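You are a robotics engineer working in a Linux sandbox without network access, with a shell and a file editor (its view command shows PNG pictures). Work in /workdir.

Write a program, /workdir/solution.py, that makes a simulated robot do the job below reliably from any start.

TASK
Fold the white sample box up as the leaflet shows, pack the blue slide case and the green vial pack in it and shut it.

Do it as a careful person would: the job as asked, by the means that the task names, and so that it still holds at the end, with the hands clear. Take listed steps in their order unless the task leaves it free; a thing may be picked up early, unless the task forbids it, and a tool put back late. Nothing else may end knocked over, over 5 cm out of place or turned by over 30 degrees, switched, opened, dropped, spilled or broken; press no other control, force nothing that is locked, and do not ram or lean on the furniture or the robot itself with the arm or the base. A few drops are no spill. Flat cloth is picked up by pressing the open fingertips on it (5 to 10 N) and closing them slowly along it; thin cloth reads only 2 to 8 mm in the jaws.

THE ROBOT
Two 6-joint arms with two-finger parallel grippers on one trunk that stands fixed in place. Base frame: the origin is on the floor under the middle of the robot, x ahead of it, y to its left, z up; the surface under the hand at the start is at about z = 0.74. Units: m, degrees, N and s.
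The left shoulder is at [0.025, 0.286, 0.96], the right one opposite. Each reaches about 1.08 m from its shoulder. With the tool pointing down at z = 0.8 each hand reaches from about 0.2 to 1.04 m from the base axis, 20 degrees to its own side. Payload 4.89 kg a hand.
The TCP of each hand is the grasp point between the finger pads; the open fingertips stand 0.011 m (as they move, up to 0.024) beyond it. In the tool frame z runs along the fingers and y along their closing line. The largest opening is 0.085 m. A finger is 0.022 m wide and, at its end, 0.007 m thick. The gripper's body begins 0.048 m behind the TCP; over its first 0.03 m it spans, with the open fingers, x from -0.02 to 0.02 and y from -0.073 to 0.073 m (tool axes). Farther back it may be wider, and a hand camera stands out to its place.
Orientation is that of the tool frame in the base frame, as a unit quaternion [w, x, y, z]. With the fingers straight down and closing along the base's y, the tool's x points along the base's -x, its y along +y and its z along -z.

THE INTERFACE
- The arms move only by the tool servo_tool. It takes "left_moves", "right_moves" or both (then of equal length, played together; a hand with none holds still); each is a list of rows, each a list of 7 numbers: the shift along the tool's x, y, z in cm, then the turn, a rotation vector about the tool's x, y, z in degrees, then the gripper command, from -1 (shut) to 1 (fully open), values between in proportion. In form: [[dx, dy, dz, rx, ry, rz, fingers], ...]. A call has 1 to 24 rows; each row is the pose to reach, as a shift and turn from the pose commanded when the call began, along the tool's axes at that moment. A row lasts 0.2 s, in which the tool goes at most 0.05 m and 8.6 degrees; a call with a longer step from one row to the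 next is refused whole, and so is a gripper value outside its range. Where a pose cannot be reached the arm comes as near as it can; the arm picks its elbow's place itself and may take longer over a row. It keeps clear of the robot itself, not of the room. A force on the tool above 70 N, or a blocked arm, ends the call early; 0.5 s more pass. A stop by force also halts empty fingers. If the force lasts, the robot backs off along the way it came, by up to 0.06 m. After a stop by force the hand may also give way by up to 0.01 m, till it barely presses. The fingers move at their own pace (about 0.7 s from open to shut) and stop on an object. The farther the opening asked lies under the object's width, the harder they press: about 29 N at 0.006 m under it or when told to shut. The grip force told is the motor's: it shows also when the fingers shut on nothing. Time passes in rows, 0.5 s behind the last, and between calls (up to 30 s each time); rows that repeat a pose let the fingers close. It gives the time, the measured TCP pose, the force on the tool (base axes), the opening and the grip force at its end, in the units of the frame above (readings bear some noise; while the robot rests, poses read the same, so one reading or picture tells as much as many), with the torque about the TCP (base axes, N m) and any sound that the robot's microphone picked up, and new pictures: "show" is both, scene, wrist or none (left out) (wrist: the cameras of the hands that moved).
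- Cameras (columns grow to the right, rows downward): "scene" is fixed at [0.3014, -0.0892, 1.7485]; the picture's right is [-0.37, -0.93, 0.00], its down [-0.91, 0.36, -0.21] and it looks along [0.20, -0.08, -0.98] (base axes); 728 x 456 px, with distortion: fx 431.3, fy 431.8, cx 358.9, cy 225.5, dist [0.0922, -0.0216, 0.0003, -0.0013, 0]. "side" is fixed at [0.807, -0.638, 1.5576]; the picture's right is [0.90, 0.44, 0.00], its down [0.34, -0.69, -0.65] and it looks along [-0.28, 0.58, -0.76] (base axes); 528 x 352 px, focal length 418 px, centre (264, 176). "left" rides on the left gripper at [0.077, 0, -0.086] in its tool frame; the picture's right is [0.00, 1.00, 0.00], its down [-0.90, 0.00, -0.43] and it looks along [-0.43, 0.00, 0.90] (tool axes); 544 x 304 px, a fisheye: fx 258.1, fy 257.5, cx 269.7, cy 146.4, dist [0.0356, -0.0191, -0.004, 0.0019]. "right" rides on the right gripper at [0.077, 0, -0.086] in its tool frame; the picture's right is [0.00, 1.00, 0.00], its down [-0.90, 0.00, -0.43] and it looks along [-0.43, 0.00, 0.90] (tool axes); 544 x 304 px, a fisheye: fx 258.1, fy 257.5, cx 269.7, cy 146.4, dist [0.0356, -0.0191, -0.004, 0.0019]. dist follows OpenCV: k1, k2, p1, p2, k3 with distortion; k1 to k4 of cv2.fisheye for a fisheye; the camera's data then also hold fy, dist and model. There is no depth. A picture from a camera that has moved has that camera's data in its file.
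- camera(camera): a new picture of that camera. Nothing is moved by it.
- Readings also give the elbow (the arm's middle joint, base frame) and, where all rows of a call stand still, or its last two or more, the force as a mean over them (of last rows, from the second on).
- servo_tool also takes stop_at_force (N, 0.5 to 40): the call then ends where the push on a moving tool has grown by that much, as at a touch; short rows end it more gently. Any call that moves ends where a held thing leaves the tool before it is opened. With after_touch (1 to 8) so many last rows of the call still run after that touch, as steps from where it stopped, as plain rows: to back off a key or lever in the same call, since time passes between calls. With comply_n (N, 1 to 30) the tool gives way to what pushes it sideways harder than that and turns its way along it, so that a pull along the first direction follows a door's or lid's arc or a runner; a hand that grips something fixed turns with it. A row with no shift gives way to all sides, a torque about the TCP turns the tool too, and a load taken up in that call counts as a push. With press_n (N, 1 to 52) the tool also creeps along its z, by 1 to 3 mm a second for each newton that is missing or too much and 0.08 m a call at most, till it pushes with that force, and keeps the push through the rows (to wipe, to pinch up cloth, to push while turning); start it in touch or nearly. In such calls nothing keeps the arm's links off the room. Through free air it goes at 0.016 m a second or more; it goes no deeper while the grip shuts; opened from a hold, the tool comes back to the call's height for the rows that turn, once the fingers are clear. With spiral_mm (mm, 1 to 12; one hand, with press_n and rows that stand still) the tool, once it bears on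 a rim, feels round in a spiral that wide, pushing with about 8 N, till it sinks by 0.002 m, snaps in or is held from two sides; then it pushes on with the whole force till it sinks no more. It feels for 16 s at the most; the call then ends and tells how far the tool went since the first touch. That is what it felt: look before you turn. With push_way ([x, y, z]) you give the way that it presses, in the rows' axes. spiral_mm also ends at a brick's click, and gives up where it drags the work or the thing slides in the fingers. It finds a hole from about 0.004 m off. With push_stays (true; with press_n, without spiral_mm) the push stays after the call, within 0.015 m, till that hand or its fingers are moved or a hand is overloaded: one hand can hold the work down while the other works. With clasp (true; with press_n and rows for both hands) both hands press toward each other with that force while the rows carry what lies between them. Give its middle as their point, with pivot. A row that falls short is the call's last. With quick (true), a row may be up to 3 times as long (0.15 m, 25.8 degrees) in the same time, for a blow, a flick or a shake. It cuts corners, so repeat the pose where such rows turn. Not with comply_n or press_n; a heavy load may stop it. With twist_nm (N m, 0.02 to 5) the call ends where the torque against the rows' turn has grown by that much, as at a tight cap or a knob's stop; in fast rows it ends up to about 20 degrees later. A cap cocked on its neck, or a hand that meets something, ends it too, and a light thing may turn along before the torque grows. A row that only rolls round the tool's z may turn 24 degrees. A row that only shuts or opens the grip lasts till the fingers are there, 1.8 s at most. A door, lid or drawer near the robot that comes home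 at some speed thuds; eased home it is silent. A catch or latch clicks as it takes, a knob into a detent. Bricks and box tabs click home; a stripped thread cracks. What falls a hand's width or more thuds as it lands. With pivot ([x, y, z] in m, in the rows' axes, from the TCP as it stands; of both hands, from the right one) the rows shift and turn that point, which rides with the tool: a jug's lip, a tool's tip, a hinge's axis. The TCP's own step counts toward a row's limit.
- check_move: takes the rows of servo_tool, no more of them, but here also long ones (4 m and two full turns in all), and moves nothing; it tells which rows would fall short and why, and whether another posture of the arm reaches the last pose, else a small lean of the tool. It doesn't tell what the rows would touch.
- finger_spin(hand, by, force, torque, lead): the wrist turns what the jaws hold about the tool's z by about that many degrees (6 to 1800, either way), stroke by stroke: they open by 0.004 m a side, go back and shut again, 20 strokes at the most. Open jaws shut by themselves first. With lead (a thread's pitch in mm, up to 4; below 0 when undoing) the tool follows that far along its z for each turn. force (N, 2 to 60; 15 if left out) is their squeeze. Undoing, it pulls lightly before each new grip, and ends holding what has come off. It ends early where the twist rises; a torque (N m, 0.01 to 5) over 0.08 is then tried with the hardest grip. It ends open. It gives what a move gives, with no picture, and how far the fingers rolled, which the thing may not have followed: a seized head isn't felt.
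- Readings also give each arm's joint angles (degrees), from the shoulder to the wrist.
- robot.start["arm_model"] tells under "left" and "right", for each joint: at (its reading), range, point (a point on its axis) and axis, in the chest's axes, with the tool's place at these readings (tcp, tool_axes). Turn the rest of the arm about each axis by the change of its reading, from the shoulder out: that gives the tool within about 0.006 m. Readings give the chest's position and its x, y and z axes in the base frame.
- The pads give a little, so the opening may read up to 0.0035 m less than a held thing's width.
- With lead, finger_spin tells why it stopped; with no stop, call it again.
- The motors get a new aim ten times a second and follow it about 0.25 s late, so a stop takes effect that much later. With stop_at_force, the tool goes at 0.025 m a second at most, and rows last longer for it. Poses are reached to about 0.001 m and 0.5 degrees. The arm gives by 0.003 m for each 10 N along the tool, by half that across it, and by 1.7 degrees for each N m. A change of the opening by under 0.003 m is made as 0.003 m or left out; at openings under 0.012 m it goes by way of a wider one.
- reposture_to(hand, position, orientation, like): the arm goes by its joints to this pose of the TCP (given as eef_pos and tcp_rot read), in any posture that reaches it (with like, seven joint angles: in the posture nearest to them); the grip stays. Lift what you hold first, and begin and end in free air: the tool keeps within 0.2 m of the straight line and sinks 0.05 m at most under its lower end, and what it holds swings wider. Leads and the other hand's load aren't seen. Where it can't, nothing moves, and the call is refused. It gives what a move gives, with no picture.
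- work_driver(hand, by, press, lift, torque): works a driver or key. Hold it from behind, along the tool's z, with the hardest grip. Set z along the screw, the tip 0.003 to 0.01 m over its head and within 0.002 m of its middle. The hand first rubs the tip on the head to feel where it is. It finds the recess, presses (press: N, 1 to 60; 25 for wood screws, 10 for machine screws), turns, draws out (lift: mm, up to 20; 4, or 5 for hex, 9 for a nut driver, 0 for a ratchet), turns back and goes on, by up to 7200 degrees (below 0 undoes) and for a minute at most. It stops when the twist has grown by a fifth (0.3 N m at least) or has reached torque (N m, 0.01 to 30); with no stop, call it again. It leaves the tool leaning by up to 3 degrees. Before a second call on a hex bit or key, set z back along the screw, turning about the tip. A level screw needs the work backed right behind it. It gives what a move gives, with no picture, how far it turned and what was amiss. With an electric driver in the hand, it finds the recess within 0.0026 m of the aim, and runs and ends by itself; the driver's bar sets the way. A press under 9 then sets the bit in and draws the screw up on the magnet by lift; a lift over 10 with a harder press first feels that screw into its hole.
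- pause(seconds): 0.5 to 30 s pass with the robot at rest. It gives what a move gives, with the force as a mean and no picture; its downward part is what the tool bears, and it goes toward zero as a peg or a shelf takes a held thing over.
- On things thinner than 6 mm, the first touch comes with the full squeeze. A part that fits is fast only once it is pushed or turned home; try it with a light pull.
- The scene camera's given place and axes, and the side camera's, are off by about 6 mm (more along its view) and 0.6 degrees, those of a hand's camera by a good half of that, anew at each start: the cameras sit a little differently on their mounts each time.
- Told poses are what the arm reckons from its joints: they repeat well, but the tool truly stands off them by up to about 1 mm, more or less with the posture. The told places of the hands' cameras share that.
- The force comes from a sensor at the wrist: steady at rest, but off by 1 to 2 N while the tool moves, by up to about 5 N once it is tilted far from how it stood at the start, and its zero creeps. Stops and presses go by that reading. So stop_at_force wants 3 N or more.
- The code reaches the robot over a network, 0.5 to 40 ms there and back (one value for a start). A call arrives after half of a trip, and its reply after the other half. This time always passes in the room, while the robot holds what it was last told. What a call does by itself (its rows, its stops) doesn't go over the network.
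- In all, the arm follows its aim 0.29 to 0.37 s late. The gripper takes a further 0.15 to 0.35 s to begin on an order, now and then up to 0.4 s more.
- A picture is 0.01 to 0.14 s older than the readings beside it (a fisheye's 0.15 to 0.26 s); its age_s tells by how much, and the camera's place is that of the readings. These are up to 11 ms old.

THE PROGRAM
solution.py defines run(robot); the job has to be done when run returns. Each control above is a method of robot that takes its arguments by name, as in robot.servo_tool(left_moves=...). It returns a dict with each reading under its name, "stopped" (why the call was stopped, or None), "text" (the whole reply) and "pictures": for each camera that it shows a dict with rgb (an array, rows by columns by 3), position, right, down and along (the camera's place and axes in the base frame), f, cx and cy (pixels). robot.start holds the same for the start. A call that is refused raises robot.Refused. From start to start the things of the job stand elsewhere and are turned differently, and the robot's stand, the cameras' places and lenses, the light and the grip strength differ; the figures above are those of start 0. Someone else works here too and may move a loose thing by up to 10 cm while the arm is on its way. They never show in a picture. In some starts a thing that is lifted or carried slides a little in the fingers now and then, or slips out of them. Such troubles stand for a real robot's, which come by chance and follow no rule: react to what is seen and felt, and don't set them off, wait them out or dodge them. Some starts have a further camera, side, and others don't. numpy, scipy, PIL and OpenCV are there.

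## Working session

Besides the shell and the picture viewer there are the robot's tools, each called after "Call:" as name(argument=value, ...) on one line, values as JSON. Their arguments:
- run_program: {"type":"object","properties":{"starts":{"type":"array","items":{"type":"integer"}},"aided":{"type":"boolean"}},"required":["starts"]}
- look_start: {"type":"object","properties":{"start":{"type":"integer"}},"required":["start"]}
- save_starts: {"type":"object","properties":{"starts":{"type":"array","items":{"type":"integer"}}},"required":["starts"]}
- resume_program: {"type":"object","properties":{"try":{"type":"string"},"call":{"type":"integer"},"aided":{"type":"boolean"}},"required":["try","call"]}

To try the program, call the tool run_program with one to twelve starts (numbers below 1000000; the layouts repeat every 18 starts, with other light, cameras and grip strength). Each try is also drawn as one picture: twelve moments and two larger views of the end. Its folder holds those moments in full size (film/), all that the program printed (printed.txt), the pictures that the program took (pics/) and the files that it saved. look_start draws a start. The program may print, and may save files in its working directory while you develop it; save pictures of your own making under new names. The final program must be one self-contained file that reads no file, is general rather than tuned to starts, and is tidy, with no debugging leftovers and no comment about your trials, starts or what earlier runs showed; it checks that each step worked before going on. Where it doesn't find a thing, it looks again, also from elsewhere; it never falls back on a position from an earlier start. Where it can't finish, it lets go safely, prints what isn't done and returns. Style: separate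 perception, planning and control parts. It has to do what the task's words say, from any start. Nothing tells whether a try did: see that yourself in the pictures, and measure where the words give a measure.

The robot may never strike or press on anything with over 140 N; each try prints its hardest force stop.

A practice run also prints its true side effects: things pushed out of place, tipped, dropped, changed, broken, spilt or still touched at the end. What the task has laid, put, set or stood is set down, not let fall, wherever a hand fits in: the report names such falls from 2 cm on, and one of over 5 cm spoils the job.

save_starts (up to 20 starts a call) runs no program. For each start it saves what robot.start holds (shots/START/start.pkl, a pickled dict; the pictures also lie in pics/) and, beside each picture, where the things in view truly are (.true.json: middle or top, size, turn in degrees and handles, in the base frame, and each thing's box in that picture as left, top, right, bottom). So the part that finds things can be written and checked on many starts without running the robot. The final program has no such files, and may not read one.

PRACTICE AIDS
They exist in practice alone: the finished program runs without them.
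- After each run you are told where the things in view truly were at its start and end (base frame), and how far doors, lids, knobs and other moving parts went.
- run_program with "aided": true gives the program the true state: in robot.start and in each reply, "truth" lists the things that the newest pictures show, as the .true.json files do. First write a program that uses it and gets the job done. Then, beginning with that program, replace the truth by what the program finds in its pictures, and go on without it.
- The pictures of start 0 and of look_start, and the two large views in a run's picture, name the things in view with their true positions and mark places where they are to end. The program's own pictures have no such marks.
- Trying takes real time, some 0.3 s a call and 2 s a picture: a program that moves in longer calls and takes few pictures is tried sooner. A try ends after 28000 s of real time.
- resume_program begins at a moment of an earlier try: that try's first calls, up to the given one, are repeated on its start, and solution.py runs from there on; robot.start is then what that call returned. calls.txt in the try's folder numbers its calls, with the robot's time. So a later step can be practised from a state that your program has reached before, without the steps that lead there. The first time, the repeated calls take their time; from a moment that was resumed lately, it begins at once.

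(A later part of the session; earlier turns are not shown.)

Call:
run_program(starts=[110,111,112,113,114,115,116,117,124,119])

```text
start 110: the program ran to its end; ended at 650 s after 331 calls; force stops 0; side effects: none; picture: runs/069_start110/film.png
truly, at the start (base frame, m): white sample box middle [0.51, -0.01, 0.741], turned -96.0 degrees; blue slide case middle [0.439, 0.216, 0.749], turned 172.0 degrees; white sample box inside top [0.512, -0.01, 0.743], turned -96.0 degrees; green vial pack middle [0.479, -0.236, 0.749], turned -159.0 degrees; white sample box left side middle [0.522, 0.095, 0.741], turned to -0.0 degrees (shut 90.0, open 0.0); white sample box left back ear middle [0.616, 0.085, 0.741], turned to 0.0 degrees (shut 90.0, open 0.0); white sample box left front ear middle [0.425, 0.106, 0.741], turned to -0.0 degrees (shut 90.0, open 0.0); white sample box left lid wing middle [0.709, 0.064, 0.741], turned to 0.0 degrees (shut 90.0, open 0.0); white sample box back wall middle [0.605, -0.02, 0.741], turned to -0.0 degrees (shut 90.0, open 0.0); white sample box right lid wing middle [0.688, -0.125, 0.741], turned to 0.0 degrees (shut 90.0, open 0.0); white sample box front wall middle [0.415, 0.001, 0.741], turned to -0.0 degrees (shut 90.0, open 0.0); white sample box wall top middle [0.388, 0.004, 0.741], turned to -0.0 degrees (shut 90.0, open 0.0); white sample box right back ear middle [0.593, -0.125, 0.741], turned to 0.0 degrees (shut 90.0, open 0.0); white sample box lid middle [0.695, -0.03, 0.741], turned to -0.0 degrees (shut 90.0, open 0.0); white sample box inner wall middle [0.361, 0.007, 0.741], turned to 0.0 degrees (shut 90.0, open 0.0); box leaflet middle [0.897, 0.076, 0.873], turned -85.0 degrees
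truly, at the end (base frame, m): white sample box middle [0.55, 0.003, 0.741], turned 180.0 degrees; blue slide case middle [0.515, 0.003, 0.752], turned 90.0 degrees; white sample box inside top [0.55, 0.001, 0.743], turned 180.0 degrees; green vial pack middle [0.577, -0.005, 0.752], turned -90.0 degrees
truly, parts that move: white sample box left side turns from 90 (shut) to 0 (open) degrees: -0 at the start, -0 to 135.3 on the way, 89.5 at the end; white sample box left back ear turns from 90 (shut) to 0 (open) degrees: 0 at the start, -1.9 to 164.7 on the way, 89.4 at the end; white sample box left front ear turns from 90 (shut) to 0 (open) degrees: -0 at the start, -2 to 155.1 on the way, 89.6 at the end; white sample box left lid wing turns from 90 (shut) to 0 (open) degrees: 0 at the start, 0 to 149.7 on the way, 87.7 at the end; white sample box back wall turns from 90 (shut) to 0 (open) degrees: -0 at the start, -0.7 to 90.7 on the way, 87.3 at the end; white sample box right lid wing turns from 90 (shut) to 0 (open) degrees: 0 at the start, 0 to 156.5 on the way, 90.9 at the end; white sample box front wall turns from 90 (shut) to 0 (open) degrees: -0 at the start, -0.1 to 90.8 on the way, 89.4 at the end; white sample box wall top turns from 90 (shut) to 0 (open) degrees: -0 at the start, -0 to 95.6 on the way, 92.4 at the end
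The box is folded, packed and shut.

start 111: the program ran to its end; ended at 661 s after 331 calls; force stops 0; side effects: none; picture: runs/069_start111/film.png
truly, at the start (base frame, m): white sample box middle [0.56, -0.013, 0.741], turned 177.0 degrees; blue slide case middle [0.461, 0.237, 0.749], turned 159.0 degrees; white sample box inside top [0.56, -0.015, 0.743], turned 177.0 degrees; green vial pack middle [0.355, -0.183, 0.749], turned -153.0 degrees; white sample box left lid wing middle [0.646, -0.206, 0.741], turned to 0.0 degrees (shut 90.0, open 0.0); white sample box lid flap middle [0.547, -0.285, 0.741], turned to 0.0 degrees (shut 90.0, open 0.0); white sample box lid middle [0.551, -0.199, 0.741], turned to 0.0 degrees (shut 90.0, open 0.0); white sample box back wall middle [0.555, -0.109, 0.741], turned to -0.0 degrees (shut 90.0, open 0.0); white sample box left back ear middle [0.66, -0.113, 0.741], turned to 0.0 degrees (shut 90.0, open 0.0); white sample box right lid wing middle [0.456, -0.197, 0.741], turned to 0.0 degrees (shut 90.0, open 0.0); white sample box inner wall middle [0.567, 0.137, 0.741], turned to 0.0 degrees (shut 90.0, open 0.0); white sample box right back ear middle [0.45, -0.103, 0.741], turned to 0.0 degrees (shut 90.0, open 0.0); white sample box wall top middle [0.566, 0.11, 0.741], turned to -0.0 degrees (shut 90.0, open 0.0); white sample box front wall middle [0.564, 0.083, 0.741], turned to -0.0 degrees (shut 90.0, open 0.0); white sample box left side middle [0.665, -0.018, 0.741], turned to -0.0 degrees (shut 90.0, open 0.0); white sample box left front ear middle [0.67, 0.079, 0.741], turned to -0.0 degrees (shut 90.0, open 0.0)
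truly, at the end (base frame, m): white sample box middle [0.547, 0.007, 0.741], turned -180.0 degrees; blue slide case middle [0.512, 0.008, 0.752], turned 91.0 degrees; white sample box inside top [0.547, 0.005, 0.743], turned -180.0 degrees; green vial pack middle [0.574, 0.002, 0.752], turned -90.0 degrees
truly, parts that move: white sample box left lid wing turns from 90 (shut) to 0 (open) degrees: 0 at the start, 0 to 151.5 on the way, 88 at the end; white sample box lid flap turns from 90 (shut) to 0 (open) degrees: 0 at the start, -7.2 to 103.4 on the way, 86.2 at the end; white sample box lid turns from 90 (shut) to 0 (open) degrees: 0 at the start, -0.2 to 93.4 on the way, 93.4 at the end; white sample box back wall turns from 90 (shut) to 0 (open) degrees: -0 at the start, -0.8 to 90.7 on the way, 87.4 at the end; white sample box left back ear turns from 90 (shut) to 0 (open) degrees: 0 at the start, -0.4 to 164.7 on the way, 89.4 at the end; white sample box right lid wing turns from 90 (shut) to 0 (open) degrees: 0 at the start, 0 to 151 on the way, 87.8 at the end; white sample box inner wall turns from 90 (shut) to 0 (open) degrees: 0 at the start, 0 to 123.5 on the way, 86.6 at the end; white sample box right back ear turns from 90 (shut) to 0 (open) degrees: 0 at the start, 0 to 163.3 on the way, 89.4 at the end
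The box is folded, packed and shut.

start 112: the program ran to its end; ended at 646 s after 317 calls; force stops 0; side effects: none; picture: runs/069_start112/film.png
truly, at the start (base frame, m): white sample box middle [0.564, 0.065, 0.741], turned -145.0 degrees; blue slide case middle [0.526, 0.289, 0.749], turned -176.0 degrees; white sample box inside top [0.565, 0.064, 0.743], turned -145.0 degrees; green vial pack middle [0.524, -0.239, 0.749], turned 56.0 degrees; white sample box right lid wing middle [0.595, -0.144, 0.741], turned to 0.0 degrees (shut 90.0, open 0.0); white sample box right back ear middle [0.533, -0.074, 0.741], turned to 0.0 degrees (shut 90.0, open 0.0); white sample box left front ear middle [0.594, 0.206, 0.741], turned to -0.0 degrees (shut 90.0, open 0.0); white sample box inner wall middle [0.477, 0.188, 0.741], turned to 0.0 degrees (shut 90.0, open 0.0); white sample box wall top middle [0.493, 0.166, 0.741], turned to -0.0 degrees (shut 90.0, open 0.0); white sample box front wall middle [0.508, 0.143, 0.741], turned to -0.0 degrees (shut 90.0, open 0.0); white sample box lid middle [0.671, -0.087, 0.741], turned to 0.0 degrees (shut 90.0, open 0.0); white sample box back wall middle [0.619, -0.013, 0.741], turned to -0.0 degrees (shut 90.0, open 0.0); white sample box right side middle [0.478, 0.004, 0.741], turned to -0.0 degrees (shut 90.0, open 0.0); white sample box left side middle [0.65, 0.126, 0.741], turned to -0.0 degrees (shut 90.0, open 0.0); white sample box lid flap middle [0.721, -0.157, 0.741], turned to 0.0 degrees (shut 90.0, open 0.0); white sample box right front ear middle [0.421, 0.084, 0.741], turned to -0.0 degrees (shut 90.0, open 0.0)
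truly, at the end (base frame, m): white sample box middle [0.557, 0.02, 0.741], turned 180.0 degrees; blue slide case middle [0.521, 0.017, 0.752], turned -91.0 degrees; white sample box inside top [0.557, 0.019, 0.743], turned 180.0 degrees; green vial pack middle [0.583, 0.015, 0.752], turned 90.0 degrees
truly, parts that move: white sample box right lid wing turns from 90 (shut) to 0 (open) degrees: 0 at the start, 0 to 150.9 on the way, 87.8 at the end; white sample box right back ear turns from 90 (shut) to 0 (open) degrees: 0 at the start, 0 to 162.4 on the way, 89.4 at the end; white sample box left front ear turns from 90 (shut) to 0 (open) degrees: -0 at the start, -0.5 to 152.8 on the way, 89.6 at the end; white sample box inner wall turns from 90 (shut) to 0 (open) degrees: 0 at the start, 0 to 122.7 on the way, 86.5 at the end; white sample box wall top turns from 90 (shut) to 0 (open) degrees: -0 at the start, -0 to 95.6 on the way, 92.7 at the end; white sample box front wall turns from 90 (shut) to 0 (open) degrees: -0 at the start, -0.2 to 90.7 on the way, 89.4 at the end; white sample box lid turns from 90 (shut) to 0 (open) degrees: 0 at the start, -0.3 to 92.4 on the way, 92.4 at the end; white sample box back wall turns from 90 (shut) to 0 (open) degrees: -0 at the start, -0.7 to 90.7 on the way, 87.3 at the end
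The box is folded, packed and shut.

start 113: the program ran to its end; ended at 671 s after 340 calls; force stops 0; side effects: none; picture: runs/069_start113/film.png
truly, at the start (base frame, m): white sample box middle [0.56, -0.132, 0.741], turned -45.0 degrees; blue slide case middle [0.42, 0.091, 0.749], turned 144.0 degrees; white sample box inside top [0.561, -0.131, 0.743], turned -45.0 degrees; green vial pack middle [0.545, -0.414, 0.749], turned -57.0 degrees; white sample box left lid wing middle [0.627, 0.069, 0.741], turned to 0.0 degrees (shut 90.0, open 0.0); white sample box lid middle [0.692, -0.001, 0.741], turned to 0.0 degrees (shut 90.0, open 0.0); white sample box left back ear middle [0.553, 0.01, 0.741], turned to 0.0 degrees (shut 90.0, open 0.0); white sample box lid flap middle [0.753, 0.06, 0.741], turned to 0.0 degrees (shut 90.0, open 0.0); white sample box back wall middle [0.628, -0.065, 0.741], turned to -0.0 degrees (shut 90.0, open 0.0); white sample box right lid wing middle [0.761, -0.066, 0.741], turned to 0.0 degrees (shut 90.0, open 0.0); white sample box left side middle [0.486, -0.057, 0.741], turned to -0.0 degrees (shut 90.0, open 0.0); white sample box right back ear middle [0.702, -0.14, 0.741], turned to 0.0 degrees (shut 90.0, open 0.0); white sample box right front ear middle [0.565, -0.276, 0.741], turned to -0.0 degrees (shut 90.0, open 0.0); white sample box right side middle [0.634, -0.207, 0.741], turned to -0.0 degrees (shut 90.0, open 0.0); white sample box inner wall middle [0.453, -0.238, 0.741], turned to 0.0 degrees (shut 90.0, open 0.0); white sample box left front ear middle [0.417, -0.126, 0.741], turned to -0.0 degrees (shut 90.0, open 0.0)
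truly, at the end (base frame, m): white sample box middle [0.553, 0.01, 0.741], turned -179.0 degrees; blue slide case middle [0.517, 0.011, 0.752], turned 89.0 degrees; white sample box inside top [0.553, 0.008, 0.743], turned -179.0 degrees; green vial pack middle [0.579, 0.009, 0.752], turned -90.0 degrees
truly, parts that move: white sample box left lid wing turns from 90 (shut) to 0 (open) degrees: 0 at the start, 0 to 150.6 on the way, 87.7 at the end; white sample box lid turns from 90 (shut) to 0 (open) degrees: 0 at the start, -0.4 to 92.6 on the way, 92.6 at the end; white sample box left back ear turns from 90 (shut) to 0 (open) degrees: 0 at the start, -1.7 to 161.8 on the way, 89.4 at the end; white sample box lid flap turns from 90 (shut) to 0 (open) degrees: 0 at the start, -7.2 to 103.4 on the way, 86.9 at the end; white sample box back wall turns from 90 (shut) to 0 (open) degrees: -0 at the start, -1.3 to 90.7 on the way, 87.3 at the end; white sample box right lid wing turns from 90 (shut) to 0 (open) degrees: 0 at the start, 0 to 154 on the way, 89.5 at the end; white sample box left side turns from 90 (shut) to 0 (open) degrees: -0 at the start, -0.1 to 135.2 on the way, 89.5 at the end; white sample box right back ear turns from 90 (shut) to 0 (open) degrees: 0 at the start, -0.1 to 164.3 on the way, 89.4 at the end
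The box is folded, packed and shut.

start 114: the program ran to its end; ended at 683 s after 353 calls; force stops 0; side effects: none; picture: runs/069_start114/film.png
truly, at the start (base frame, m): white sample box middle [0.58, 0.063, 0.741], turned -42.0 degrees; blue slide case middle [0.498, 0.264, 0.749], turned 35.0 degrees; white sample box inside top [0.582, 0.064, 0.743], turned -42.0 degrees; green vial pack middle [0.357, -0.254, 0.749], turned -39.0 degrees; white sample box left back ear middle [0.567, 0.205, 0.741], turned to 0.0 degrees (shut 90.0, open 0.0); white sample box left lid wing middle [0.638, 0.267, 0.741], turned to 0.0 degrees (shut 90.0, open 0.0); white sample box left side middle [0.502, 0.134, 0.741], turned to -0.0 degrees (shut 90.0, open 0.0); white sample box back wall middle [0.645, 0.134, 0.741], turned to -0.0 degrees (shut 90.0, open 0.0); white sample box lid middle [0.706, 0.201, 0.741], turned to 0.0 degrees (shut 90.0, open 0.0); white sample box lid flap middle [0.764, 0.264, 0.741], turned to 0.0 degrees (shut 90.0, open 0.0); white sample box left front ear middle [0.437, 0.062, 0.741], turned to -0.0 degrees (shut 90.0, open 0.0); white sample box right back ear middle [0.723, 0.062, 0.741], turned to 0.0 degrees (shut 90.0, open 0.0); white sample box right lid wing middle [0.778, 0.139, 0.741], turned to 0.0 degrees (shut 90.0, open 0.0); white sample box right front ear middle [0.593, -0.08, 0.741], turned to -0.0 degrees (shut 90.0, open 0.0); white sample box front wall middle [0.516, -0.008, 0.741], turned to -0.0 degrees (shut 90.0, open 0.0); white sample box right side middle [0.659, -0.008, 0.741], turned to -0.0 degrees (shut 90.0, open 0.0)
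truly, at the end (base frame, m): white sample box middle [0.541, 0.012, 0.741], turned 179.0 degrees; blue slide case middle [0.505, 0.007, 0.752], turned 89.0 degrees; white sample box inside top [0.541, 0.011, 0.743], turned 179.0 degrees; green vial pack middle [0.568, 0.012, 0.752], turned -91.0 degrees
truly, parts that move: white sample box left back ear turns from 90 (shut) to 0 (open) degrees: 0 at the start, -0.7 to 165.9 on the way, 89.4 at the end; white sample box left lid wing turns from 90 (shut) to 0 (open) degrees: 0 at the start, 0 to 147.6 on the way, 87.7 at the end; white sample box left side turns from 90 (shut) to 0 (open) degrees: -0 at the start, -0.1 to 134.5 on the way, 89.5 at the end; white sample box back wall turns from 90 (shut) to 0 (open) degrees: -0 at the start, -1.2 to 90.7 on the way, 87.4 at the end; white sample box lid turns from 90 (shut) to 0 (open) degrees: 0 at the start, -0.5 to 92.8 on the way, 92.8 at the end; white sample box lid flap turns from 90 (shut) to 0 (open) degrees: 0 at the start, -7.6 to 103.5 on the way, 86.7 at the end; white sample box left front ear turns from 90 (shut) to 0 (open) degrees: -0 at the start, -0.7 to 153.8 on the way, 89.6 at the end; white sample box right back ear turns from 90 (shut) to 0 (open) degrees: 0 at the start, -0.2 to 161.5 on the way, 89.4 at the end
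The box is folded, packed and shut.

start 115: the program ran to its end; ended at 690 s after 335 calls; force stops 0; side effects: none; picture: runs/069_start115/film.png
truly, at the start (base frame, m): white sample box middle [0.6, -0.149, 0.741], turned 176.0 degrees; blue slide case middle [0.496, 0.315, 0.749], turned 119.0 degrees; white sample box inside top [0.6, -0.15, 0.743], turned 176.0 degrees; green vial pack middle [0.392, -0.266, 0.749], turned 27.0 degrees; white sample box back wall middle [0.593, -0.244, 0.741], turned to -0.0 degrees (shut 90.0, open 0.0); white sample box lid middle [0.587, -0.334, 0.741], turned to 0.0 degrees (shut 90.0, open 0.0); white sample box inner wall middle [0.611, 0.001, 0.741], turned to 0.0 degrees (shut 90.0, open 0.0); white sample box right lid wing middle [0.492, -0.331, 0.741], turned to 0.0 degrees (shut 90.0, open 0.0); white sample box right back ear middle [0.488, -0.236, 0.741], turned to 0.0 degrees (shut 90.0, open 0.0); white sample box left lid wing middle [0.682, -0.344, 0.741], turned to 0.0 degrees (shut 90.0, open 0.0); white sample box left back ear middle [0.699, -0.251, 0.741], turned to 0.0 degrees (shut 90.0, open 0.0); white sample box lid flap middle [0.581, -0.42, 0.741], turned to 0.0 degrees (shut 90.0, open 0.0); white sample box wall top middle [0.609, -0.026, 0.741], turned to -0.0 degrees (shut 90.0, open 0.0); white sample box front wall middle [0.607, -0.053, 0.741], turned to -0.0 degrees (shut 90.0, open 0.0); white sample box right side middle [0.495, -0.141, 0.741], turned to -0.0 degrees (shut 90.0, open 0.0); box leaflet middle [0.889, 0.048, 0.873], turned -85.0 degrees
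truly, at the end (base frame, m): white sample box middle [0.546, 0.001, 0.741], turned 179.0 degrees; blue slide case middle [0.511, 0.002, 0.752], turned 90.0 degrees; white sample box inside top [0.546, 0.0, 0.743], turned 179.0 degrees; green vial pack middle [0.573, -0.004, 0.752], turned 89.0 degrees
truly, parts that move: white sample box back wall turns from 90 (shut) to 0 (open) degrees: -0 at the start, -0.8 to 90.7 on the way, 87.3 at the end; white sample box lid turns from 90 (shut) to 0 (open) degrees: 0 at the start, -0.2 to 92.7 on the way, 92.7 at the end; white sample box inner wall turns from 90 (shut) to 0 (open) degrees: 0 at the start, 0 to 108 on the way, 86 at the end; white sample box right lid wing turns from 90 (shut) to 0 (open) degrees: 0 at the start, 0 to 153.4 on the way, 89.1 at the end; white sample box right back ear turns from 90 (shut) to 0 (open) degrees: 0 at the start, -0.2 to 162.9 on the way, 89.4 at the end; white sample box left lid wing turns from 90 (shut) to 0 (open) degrees: 0 at the start, 0 to 148.8 on the way, 87.7 at the end; white sample box left back ear turns from 90 (shut) to 0 (open) degrees: 0 at the start, -1.2 to 163.6 on the way, 89.4 at the end; white sample box lid flap turns from 90 (shut) to 0 (open) degrees: 0 at the start, -7.4 to 102.2 on the way, 86.9 at the end
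The box is folded, packed and shut.

start 116: the program ran to its end; ended at 674 s after 340 calls; force stops 0; side effects: none; picture: runs/069_start116/film.png
truly, at the start (base frame, m): white sample box middle [0.589, -0.045, 0.741], turned -100.0 degrees; blue slide case middle [0.687, 0.229, 0.749], turned 134.0 degrees; white sample box inside top [0.591, -0.046, 0.743], turned -100.0 degrees; green vial pack middle [0.528, -0.272, 0.749], turned -160.0 degrees; white sample box left front ear middle [0.512, 0.075, 0.741], turned to -0.0 degrees (shut 90.0, open 0.0); white sample box left side middle [0.608, 0.059, 0.741], turned to -0.0 degrees (shut 90.0, open 0.0); white sample box wall top middle [0.468, -0.024, 0.741], turned to -0.0 degrees (shut 90.0, open 0.0); white sample box front wall middle [0.495, -0.029, 0.741], turned to -0.0 degrees (shut 90.0, open 0.0); white sample box inner wall middle [0.441, -0.019, 0.741], turned to 0.0 degrees (shut 90.0, open 0.0); white sample box left back ear middle [0.701, 0.042, 0.741], turned to 0.0 degrees (shut 90.0, open 0.0); white sample box right back ear middle [0.665, -0.166, 0.741], turned to 0.0 degrees (shut 90.0, open 0.0); white sample box right side middle [0.571, -0.149, 0.741], turned to -0.0 degrees (shut 90.0, open 0.0); white sample box right lid wing middle [0.759, -0.172, 0.741], turned to 0.0 degrees (shut 90.0, open 0.0); white sample box back wall middle [0.684, -0.062, 0.741], turned to -0.0 degrees (shut 90.0, open 0.0); white sample box right front ear middle [0.475, -0.132, 0.741], turned to -0.0 degrees (shut 90.0, open 0.0); white sample box left lid wing middle [0.792, 0.016, 0.741], turned to 0.0 degrees (shut 90.0, open 0.0)
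truly, at the end (base frame, m): white sample box middle [0.581, 0.018, 0.741], turned -179.0 degrees; blue slide case middle [0.547, 0.019, 0.752], turned 91.0 degrees; white sample box inside top [0.581, 0.016, 0.743], turned -179.0 degrees; green vial pack middle [0.609, 0.015, 0.752], turned -89.0 degrees
truly, parts that move: white sample box left front ear turns from 90 (shut) to 0 (open) degrees: -0 at the start, -0.7 to 153.8 on the way, 89.6 at the end; white sample box left side turns from 90 (shut) to 0 (open) degrees: -0 at the start, -0 to 134.5 on the way, 89.5 at the end; white sample box wall top turns from 90 (shut) to 0 (open) degrees: -0 at the start, -0 to 95.7 on the way, 92.9 at the end; white sample box front wall turns from 90 (shut) to 0 (open) degrees: -0 at the start, -0.1 to 90.8 on the way, 89.4 at the end; white sample box inner wall turns from 90 (shut) to 0 (open) degrees: 0 at the start, 0 to 123.6 on the way, 86.2 at the end; white sample box left back ear turns from 90 (shut) to 0 (open) degrees: 0 at the start, -0.7 to 165.2 on the way, 89.4 at the end; white sample box right back ear turns from 90 (shut) to 0 (open) degrees: 0 at the start, -0.3 to 161.9 on the way, 89.4 at the end; white sample box right side turns from 90 (shut) to 0 (open) degrees: -0 at the start, -0 to 133.8 on the way, 89.5 at the end
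The box is folded, packed and shut.

start 117: the program ran to its end; ended at 646 s after 331 calls; force stops 0; side effects: none; picture: runs/069_start117/film.png
truly, at the start (base frame, m): white sample box middle [0.599, -0.193, 0.741], turned 101.0 degrees; blue slide case middle [0.624, 0.234, 0.749], turned -110.0 degrees; white sample box inside top [0.598, -0.193, 0.743], turned 101.0 degrees; green vial pack middle [0.501, -0.417, 0.749], turned -129.0 degrees; white sample box left back ear middle [0.526, -0.314, 0.741], turned to 0.0 degrees (shut 90.0, open 0.0); white sample box left lid wing middle [0.432, -0.322, 0.741], turned to 0.0 degrees (shut 90.0, open 0.0); white sample box left side middle [0.619, -0.297, 0.741], turned to -0.0 degrees (shut 90.0, open 0.0); white sample box right side middle [0.579, -0.089, 0.741], turned to -0.0 degrees (shut 90.0, open 0.0); white sample box right front ear middle [0.675, -0.071, 0.741], turned to -0.0 degrees (shut 90.0, open 0.0); white sample box right back ear middle [0.486, -0.107, 0.741], turned to 0.0 degrees (shut 90.0, open 0.0); white sample box left front ear middle [0.715, -0.278, 0.741], turned to -0.0 degrees (shut 90.0, open 0.0); white sample box back wall middle [0.505, -0.211, 0.741], turned to -0.0 degrees (shut 90.0, open 0.0); white sample box lid middle [0.416, -0.228, 0.741], turned to -0.0 degrees (shut 90.0, open 0.0); white sample box right lid wing middle [0.395, -0.135, 0.741], turned to 0.0 degrees (shut 90.0, open 0.0); white sample box front wall middle [0.693, -0.175, 0.741], turned to -0.0 degrees (shut 90.0, open 0.0); white sample box wall top middle [0.72, -0.169, 0.741], turned to -0.0 degrees (shut 90.0, open 0.0)
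truly, at the end (base frame, m): white sample box middle [0.551, 0.012, 0.741], turned 180.0 degrees; blue slide case middle [0.515, 0.007, 0.752], turned -89.0 degrees; white sample box inside top [0.551, 0.01, 0.743], turned 180.0 degrees; green vial pack middle [0.578, 0.008, 0.752], turned -90.0 degrees
truly, parts that move: white sample box left back ear turns from 90 (shut) to 0 (open) degrees: 0 at the start, -1.1 to 164.8 on the way, 89.4 at the end; white sample box left lid wing turns from 90 (shut) to 0 (open) degrees: 0 at the start, 0 to 150.6 on the way, 87.7 at the end; white sample box left side turns from 90 (shut) to 0 (open) degrees: -0 at the start, -0.1 to 134.8 on the way, 89.5 at the end; white sample box right side turns from 90 (shut) to 0 (open) degrees: -0 at the start, -0.1 to 132.8 on the way, 89.7 at the end; white sample box right front ear turns from 90 (shut) to 0 (open) degrees: -0 at the start, -0 to 151.7 on the way, 89.6 at the end; white sample box right back ear turns from 90 (shut) to 0 (open) degrees: 0 at the start, -0.2 to 162.8 on the way, 89.4 at the end; white sample box left front ear turns from 90 (shut) to 0 (open) degrees: -0 at the start, -1.1 to 154 on the way, 89.6 at the end; white sample box back wall turns from 90 (shut) to 0 (open) degrees: -0 at the start, -1.3 to 90.7 on the way, 87.4 at the end
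The box is folded, packed and shut.

start 124: the program ran to its end; ended at 646 s after 330 calls; force stops 0; side effects: none; picture: runs/069_start124/film.png
truly, at the start (base frame, m): white sample box middle [0.435, 0.02, 0.741], turned -179.0 degrees; blue slide case middle [0.359, 0.304, 0.749], turned -116.0 degrees; white sample box inside top [0.435, 0.018, 0.743], turned -179.0 degrees; green vial pack middle [0.33, -0.343, 0.749], turned -102.0 degrees; white sample box inner wall middle [0.431, 0.17, 0.741], turned to 0.0 degrees (shut 90.0, open 0.0); white sample box left front ear middle [0.538, 0.12, 0.741], turned to -0.0 degrees (shut 90.0, open 0.0); white sample box wall top middle [0.432, 0.143, 0.741], turned to -0.0 degrees (shut 90.0, open 0.0); white sample box front wall middle [0.432, 0.116, 0.741], turned to -0.0 degrees (shut 90.0, open 0.0); white sample box left lid wing middle [0.534, -0.167, 0.741], turned to 0.0 degrees (shut 90.0, open 0.0); white sample box left side middle [0.54, 0.022, 0.741], turned to -0.0 degrees (shut 90.0, open 0.0); white sample box right front ear middle [0.327, 0.115, 0.741], turned to -0.0 degrees (shut 90.0, open 0.0); white sample box lid flap middle [0.44, -0.252, 0.741], turned to 0.0 degrees (shut 90.0, open 0.0); white sample box left back ear middle [0.542, -0.073, 0.741], turned to 0.0 degrees (shut 90.0, open 0.0); box leaflet middle [0.799, 0.065, 0.873], turned -76.0 degrees; white sample box lid middle [0.438, -0.166, 0.741], turned to 0.0 degrees (shut 90.0, open 0.0); white sample box right side middle [0.329, 0.018, 0.741], turned to -0.0 degrees (shut 90.0, open 0.0)
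truly, at the end (base frame, m): white sample box middle [0.443, 0.026, 0.741], turned -179.0 degrees; blue slide case middle [0.408, 0.019, 0.752], turned -88.0 degrees; white sample box inside top [0.443, 0.024, 0.743], turned -179.0 degrees; green vial pack middle [0.47, 0.022, 0.752], turned -89.0 degrees
truly, parts that move: white sample box inner wall turns from 90 (shut) to 0 (open) degrees: 0 at the start, 0 to 124.4 on the way, 86.3 at the end; white sample box left front ear turns from 90 (shut) to 0 (open) degrees: -0 at the start, -0.2 to 153.8 on the way, 89.6 at the end; white sample box wall top turns from 90 (shut) to 0 (open) degrees: -0 at the start, -0 to 95.8 on the way, 92.9 at the end; white sample box front wall turns from 90 (shut) to 0 (open) degrees: -0 at the start, -0.2 to 90.8 on the way, 89.4 at the end; white sample box left lid wing turns from 90 (shut) to 0 (open) degrees: 0 at the start, 0 to 146.1 on the way, 87.7 at the end; white sample box left side turns from 90 (shut) to 0 (open) degrees: -0 at the start, -0 to 134.2 on the way, 89.5 at the end; white sample box right front ear turns from 90 (shut) to 0 (open) degrees: -0 at the start, -0 to 152 on the way, 89.6 at the end; white sample box lid flap turns from 90 (shut) to 0 (open) degrees: 0 at the start, -7.6 to 102.4 on the way, 86.6 at the end
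The box is folded, packed and shut.

start 119: the program ran to its end; ended at 616 s after 314 calls; force stops 0; side effects: none; picture: runs/069_start119/film.png
truly, at the start (base frame, m): white sample box middle [0.448, 0.009, 0.741], turned -98.0 degrees; blue slide case middle [0.478, 0.272, 0.749], turned -42.0 degrees; white sample box inside top [0.449, 0.008, 0.743], turned -98.0 degrees; green vial pack middle [0.348, -0.232, 0.749], turned 99.0 degrees; white sample box right back ear middle [0.528, -0.109, 0.741], turned to 0.0 degrees (shut 90.0, open 0.0); white sample box right lid wing middle [0.623, -0.111, 0.741], turned to 0.0 degrees (shut 90.0, open 0.0); white sample box right side middle [0.434, -0.096, 0.741], turned to -0.0 degrees (shut 90.0, open 0.0); white sample box back wall middle [0.543, -0.004, 0.741], turned to -0.0 degrees (shut 90.0, open 0.0); white sample box left back ear middle [0.556, 0.1, 0.741], turned to 0.0 degrees (shut 90.0, open 0.0); white sample box left lid wing middle [0.648, 0.078, 0.741], turned to 0.0 degrees (shut 90.0, open 0.0); white sample box right front ear middle [0.337, -0.083, 0.741], turned to -0.0 degrees (shut 90.0, open 0.0); white sample box lid middle [0.632, -0.016, 0.741], turned to -0.0 degrees (shut 90.0, open 0.0); white sample box left side middle [0.462, 0.113, 0.741], turned to -0.0 degrees (shut 90.0, open 0.0); white sample box lid flap middle [0.717, -0.028, 0.741], turned to 0.0 degrees (shut 90.0, open 0.0); white sample box front wall middle [0.353, 0.021, 0.741], turned to -0.0 degrees (shut 90.0, open 0.0); white sample box wall top middle [0.326, 0.025, 0.741], turned to -0.0 degrees (shut 90.0, open 0.0)
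truly, at the end (base frame, m): white sample box middle [0.548, 0.018, 0.741], turned -180.0 degrees; blue slide case middle [0.513, 0.019, 0.752], turned -91.0 degrees; white sample box inside top [0.548, 0.016, 0.743], turned -180.0 degrees; green vial pack middle [0.575, 0.019, 0.752], turned 91.0 degrees
truly, parts that move: white sample box right back ear turns from 90 (shut) to 0 (open) degrees: 0 at the start, -0.3 to 160.3 on the way, 89.4 at the end; white sample box right lid wing turns from 90 (shut) to 0 (open) degrees: 0 at the start, 0 to 155.6 on the way, 90.3 at the end; white sample box right side turns from 90 (shut) to 0 (open) degrees: -0 at the start, -0.1 to 133.8 on the way, 89.6 at the end; white sample box back wall turns from 90 (shut) to 0 (open) degrees: -0 at the start, -0.9 to 90.7 on the way, 87.4 at the end; white sample box left back ear turns from 90 (shut) to 0 (open) degrees: 0 at the start, -0.3 to 165.6 on the way, 89.4 at the end; white sample box left lid wing turns from 90 (shut) to 0 (open) degrees: 0 at the start, 0 to 147.8 on the way, 87.8 at the end; white sample box right front ear turns from 90 (shut) to 0 (open) degrees: -0 at the start, -0 to 151.2 on the way, 89.6 at the end; white sample box lid turns from 90 (shut) to 0 (open) degrees: -0 at the start, -0.4 to 93.6 on the way, 93.6 at the end
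The box is folded, packed and shut.
```

```bash
cd /workdir; ls runs/069_start110 runs/069_start110/film; head -5 runs/069_start110/calls.txt; for s in 110 111 112 113 114 115 116 117 124 119; do echo "$s: $(cat runs/069_start$s/printed.txt | tail -2 | tr '\n' ' ') $(grep -ciE 'thud|slip|left the' runs/069_start$s/calls.txt)"; done
python3 - <<'E'
from PIL import Image, ImageDraw
S=[110,111,112,113,114,115,116,117,124,119]
out=Image.new('RGB',(1280,1000))
for i,s in enumerate(S):
    im=Image.open(f'/workdir/runs/069_start{s}/film.png').convert('RGB'); W,H=im.size
    c=im.crop((0,600,W,H)).resize((640,200)); ImageDraw.Draw(c).text((4,4),str(s),fill='yellow')
    out.paste(c,((i%2)*640,(i//2)*200))
out.save('/workdir/dev/ends069.png')
E
```

```text
runs/069_start110:
calls.txt
film
film.png
pics
printed.txt
solution.py

runs/069_start110/film:
00_0s.png
01_35s.png
02_55s.png
03_74s.png
04_107s.png
05_152s.png
06_214s.png
07_299s.png
08_424s.png
09_502s.png
10_562s.png
11_650s.png
1 3.1 s servo_tool
2 3.1 s camera
3 4.4 s camera
4 8.6 s servo_tool
5 8.7 s camera
110: The box is folded, packed and shut.  0
111: The box is folded, packed and shut.  0
112: The box is folded, packed and shut.  0
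113: The box is folded, packed and shut.  0
114: The box is folded, packed and shut.  0
115: The box is folded, packed and shut.  0
116: The box is folded, packed and shut.  0
117: The box is folded, packed and shut.  0
124: The box is folded, packed and shut.  0
119: The box is folded, packed and shut.  0
```

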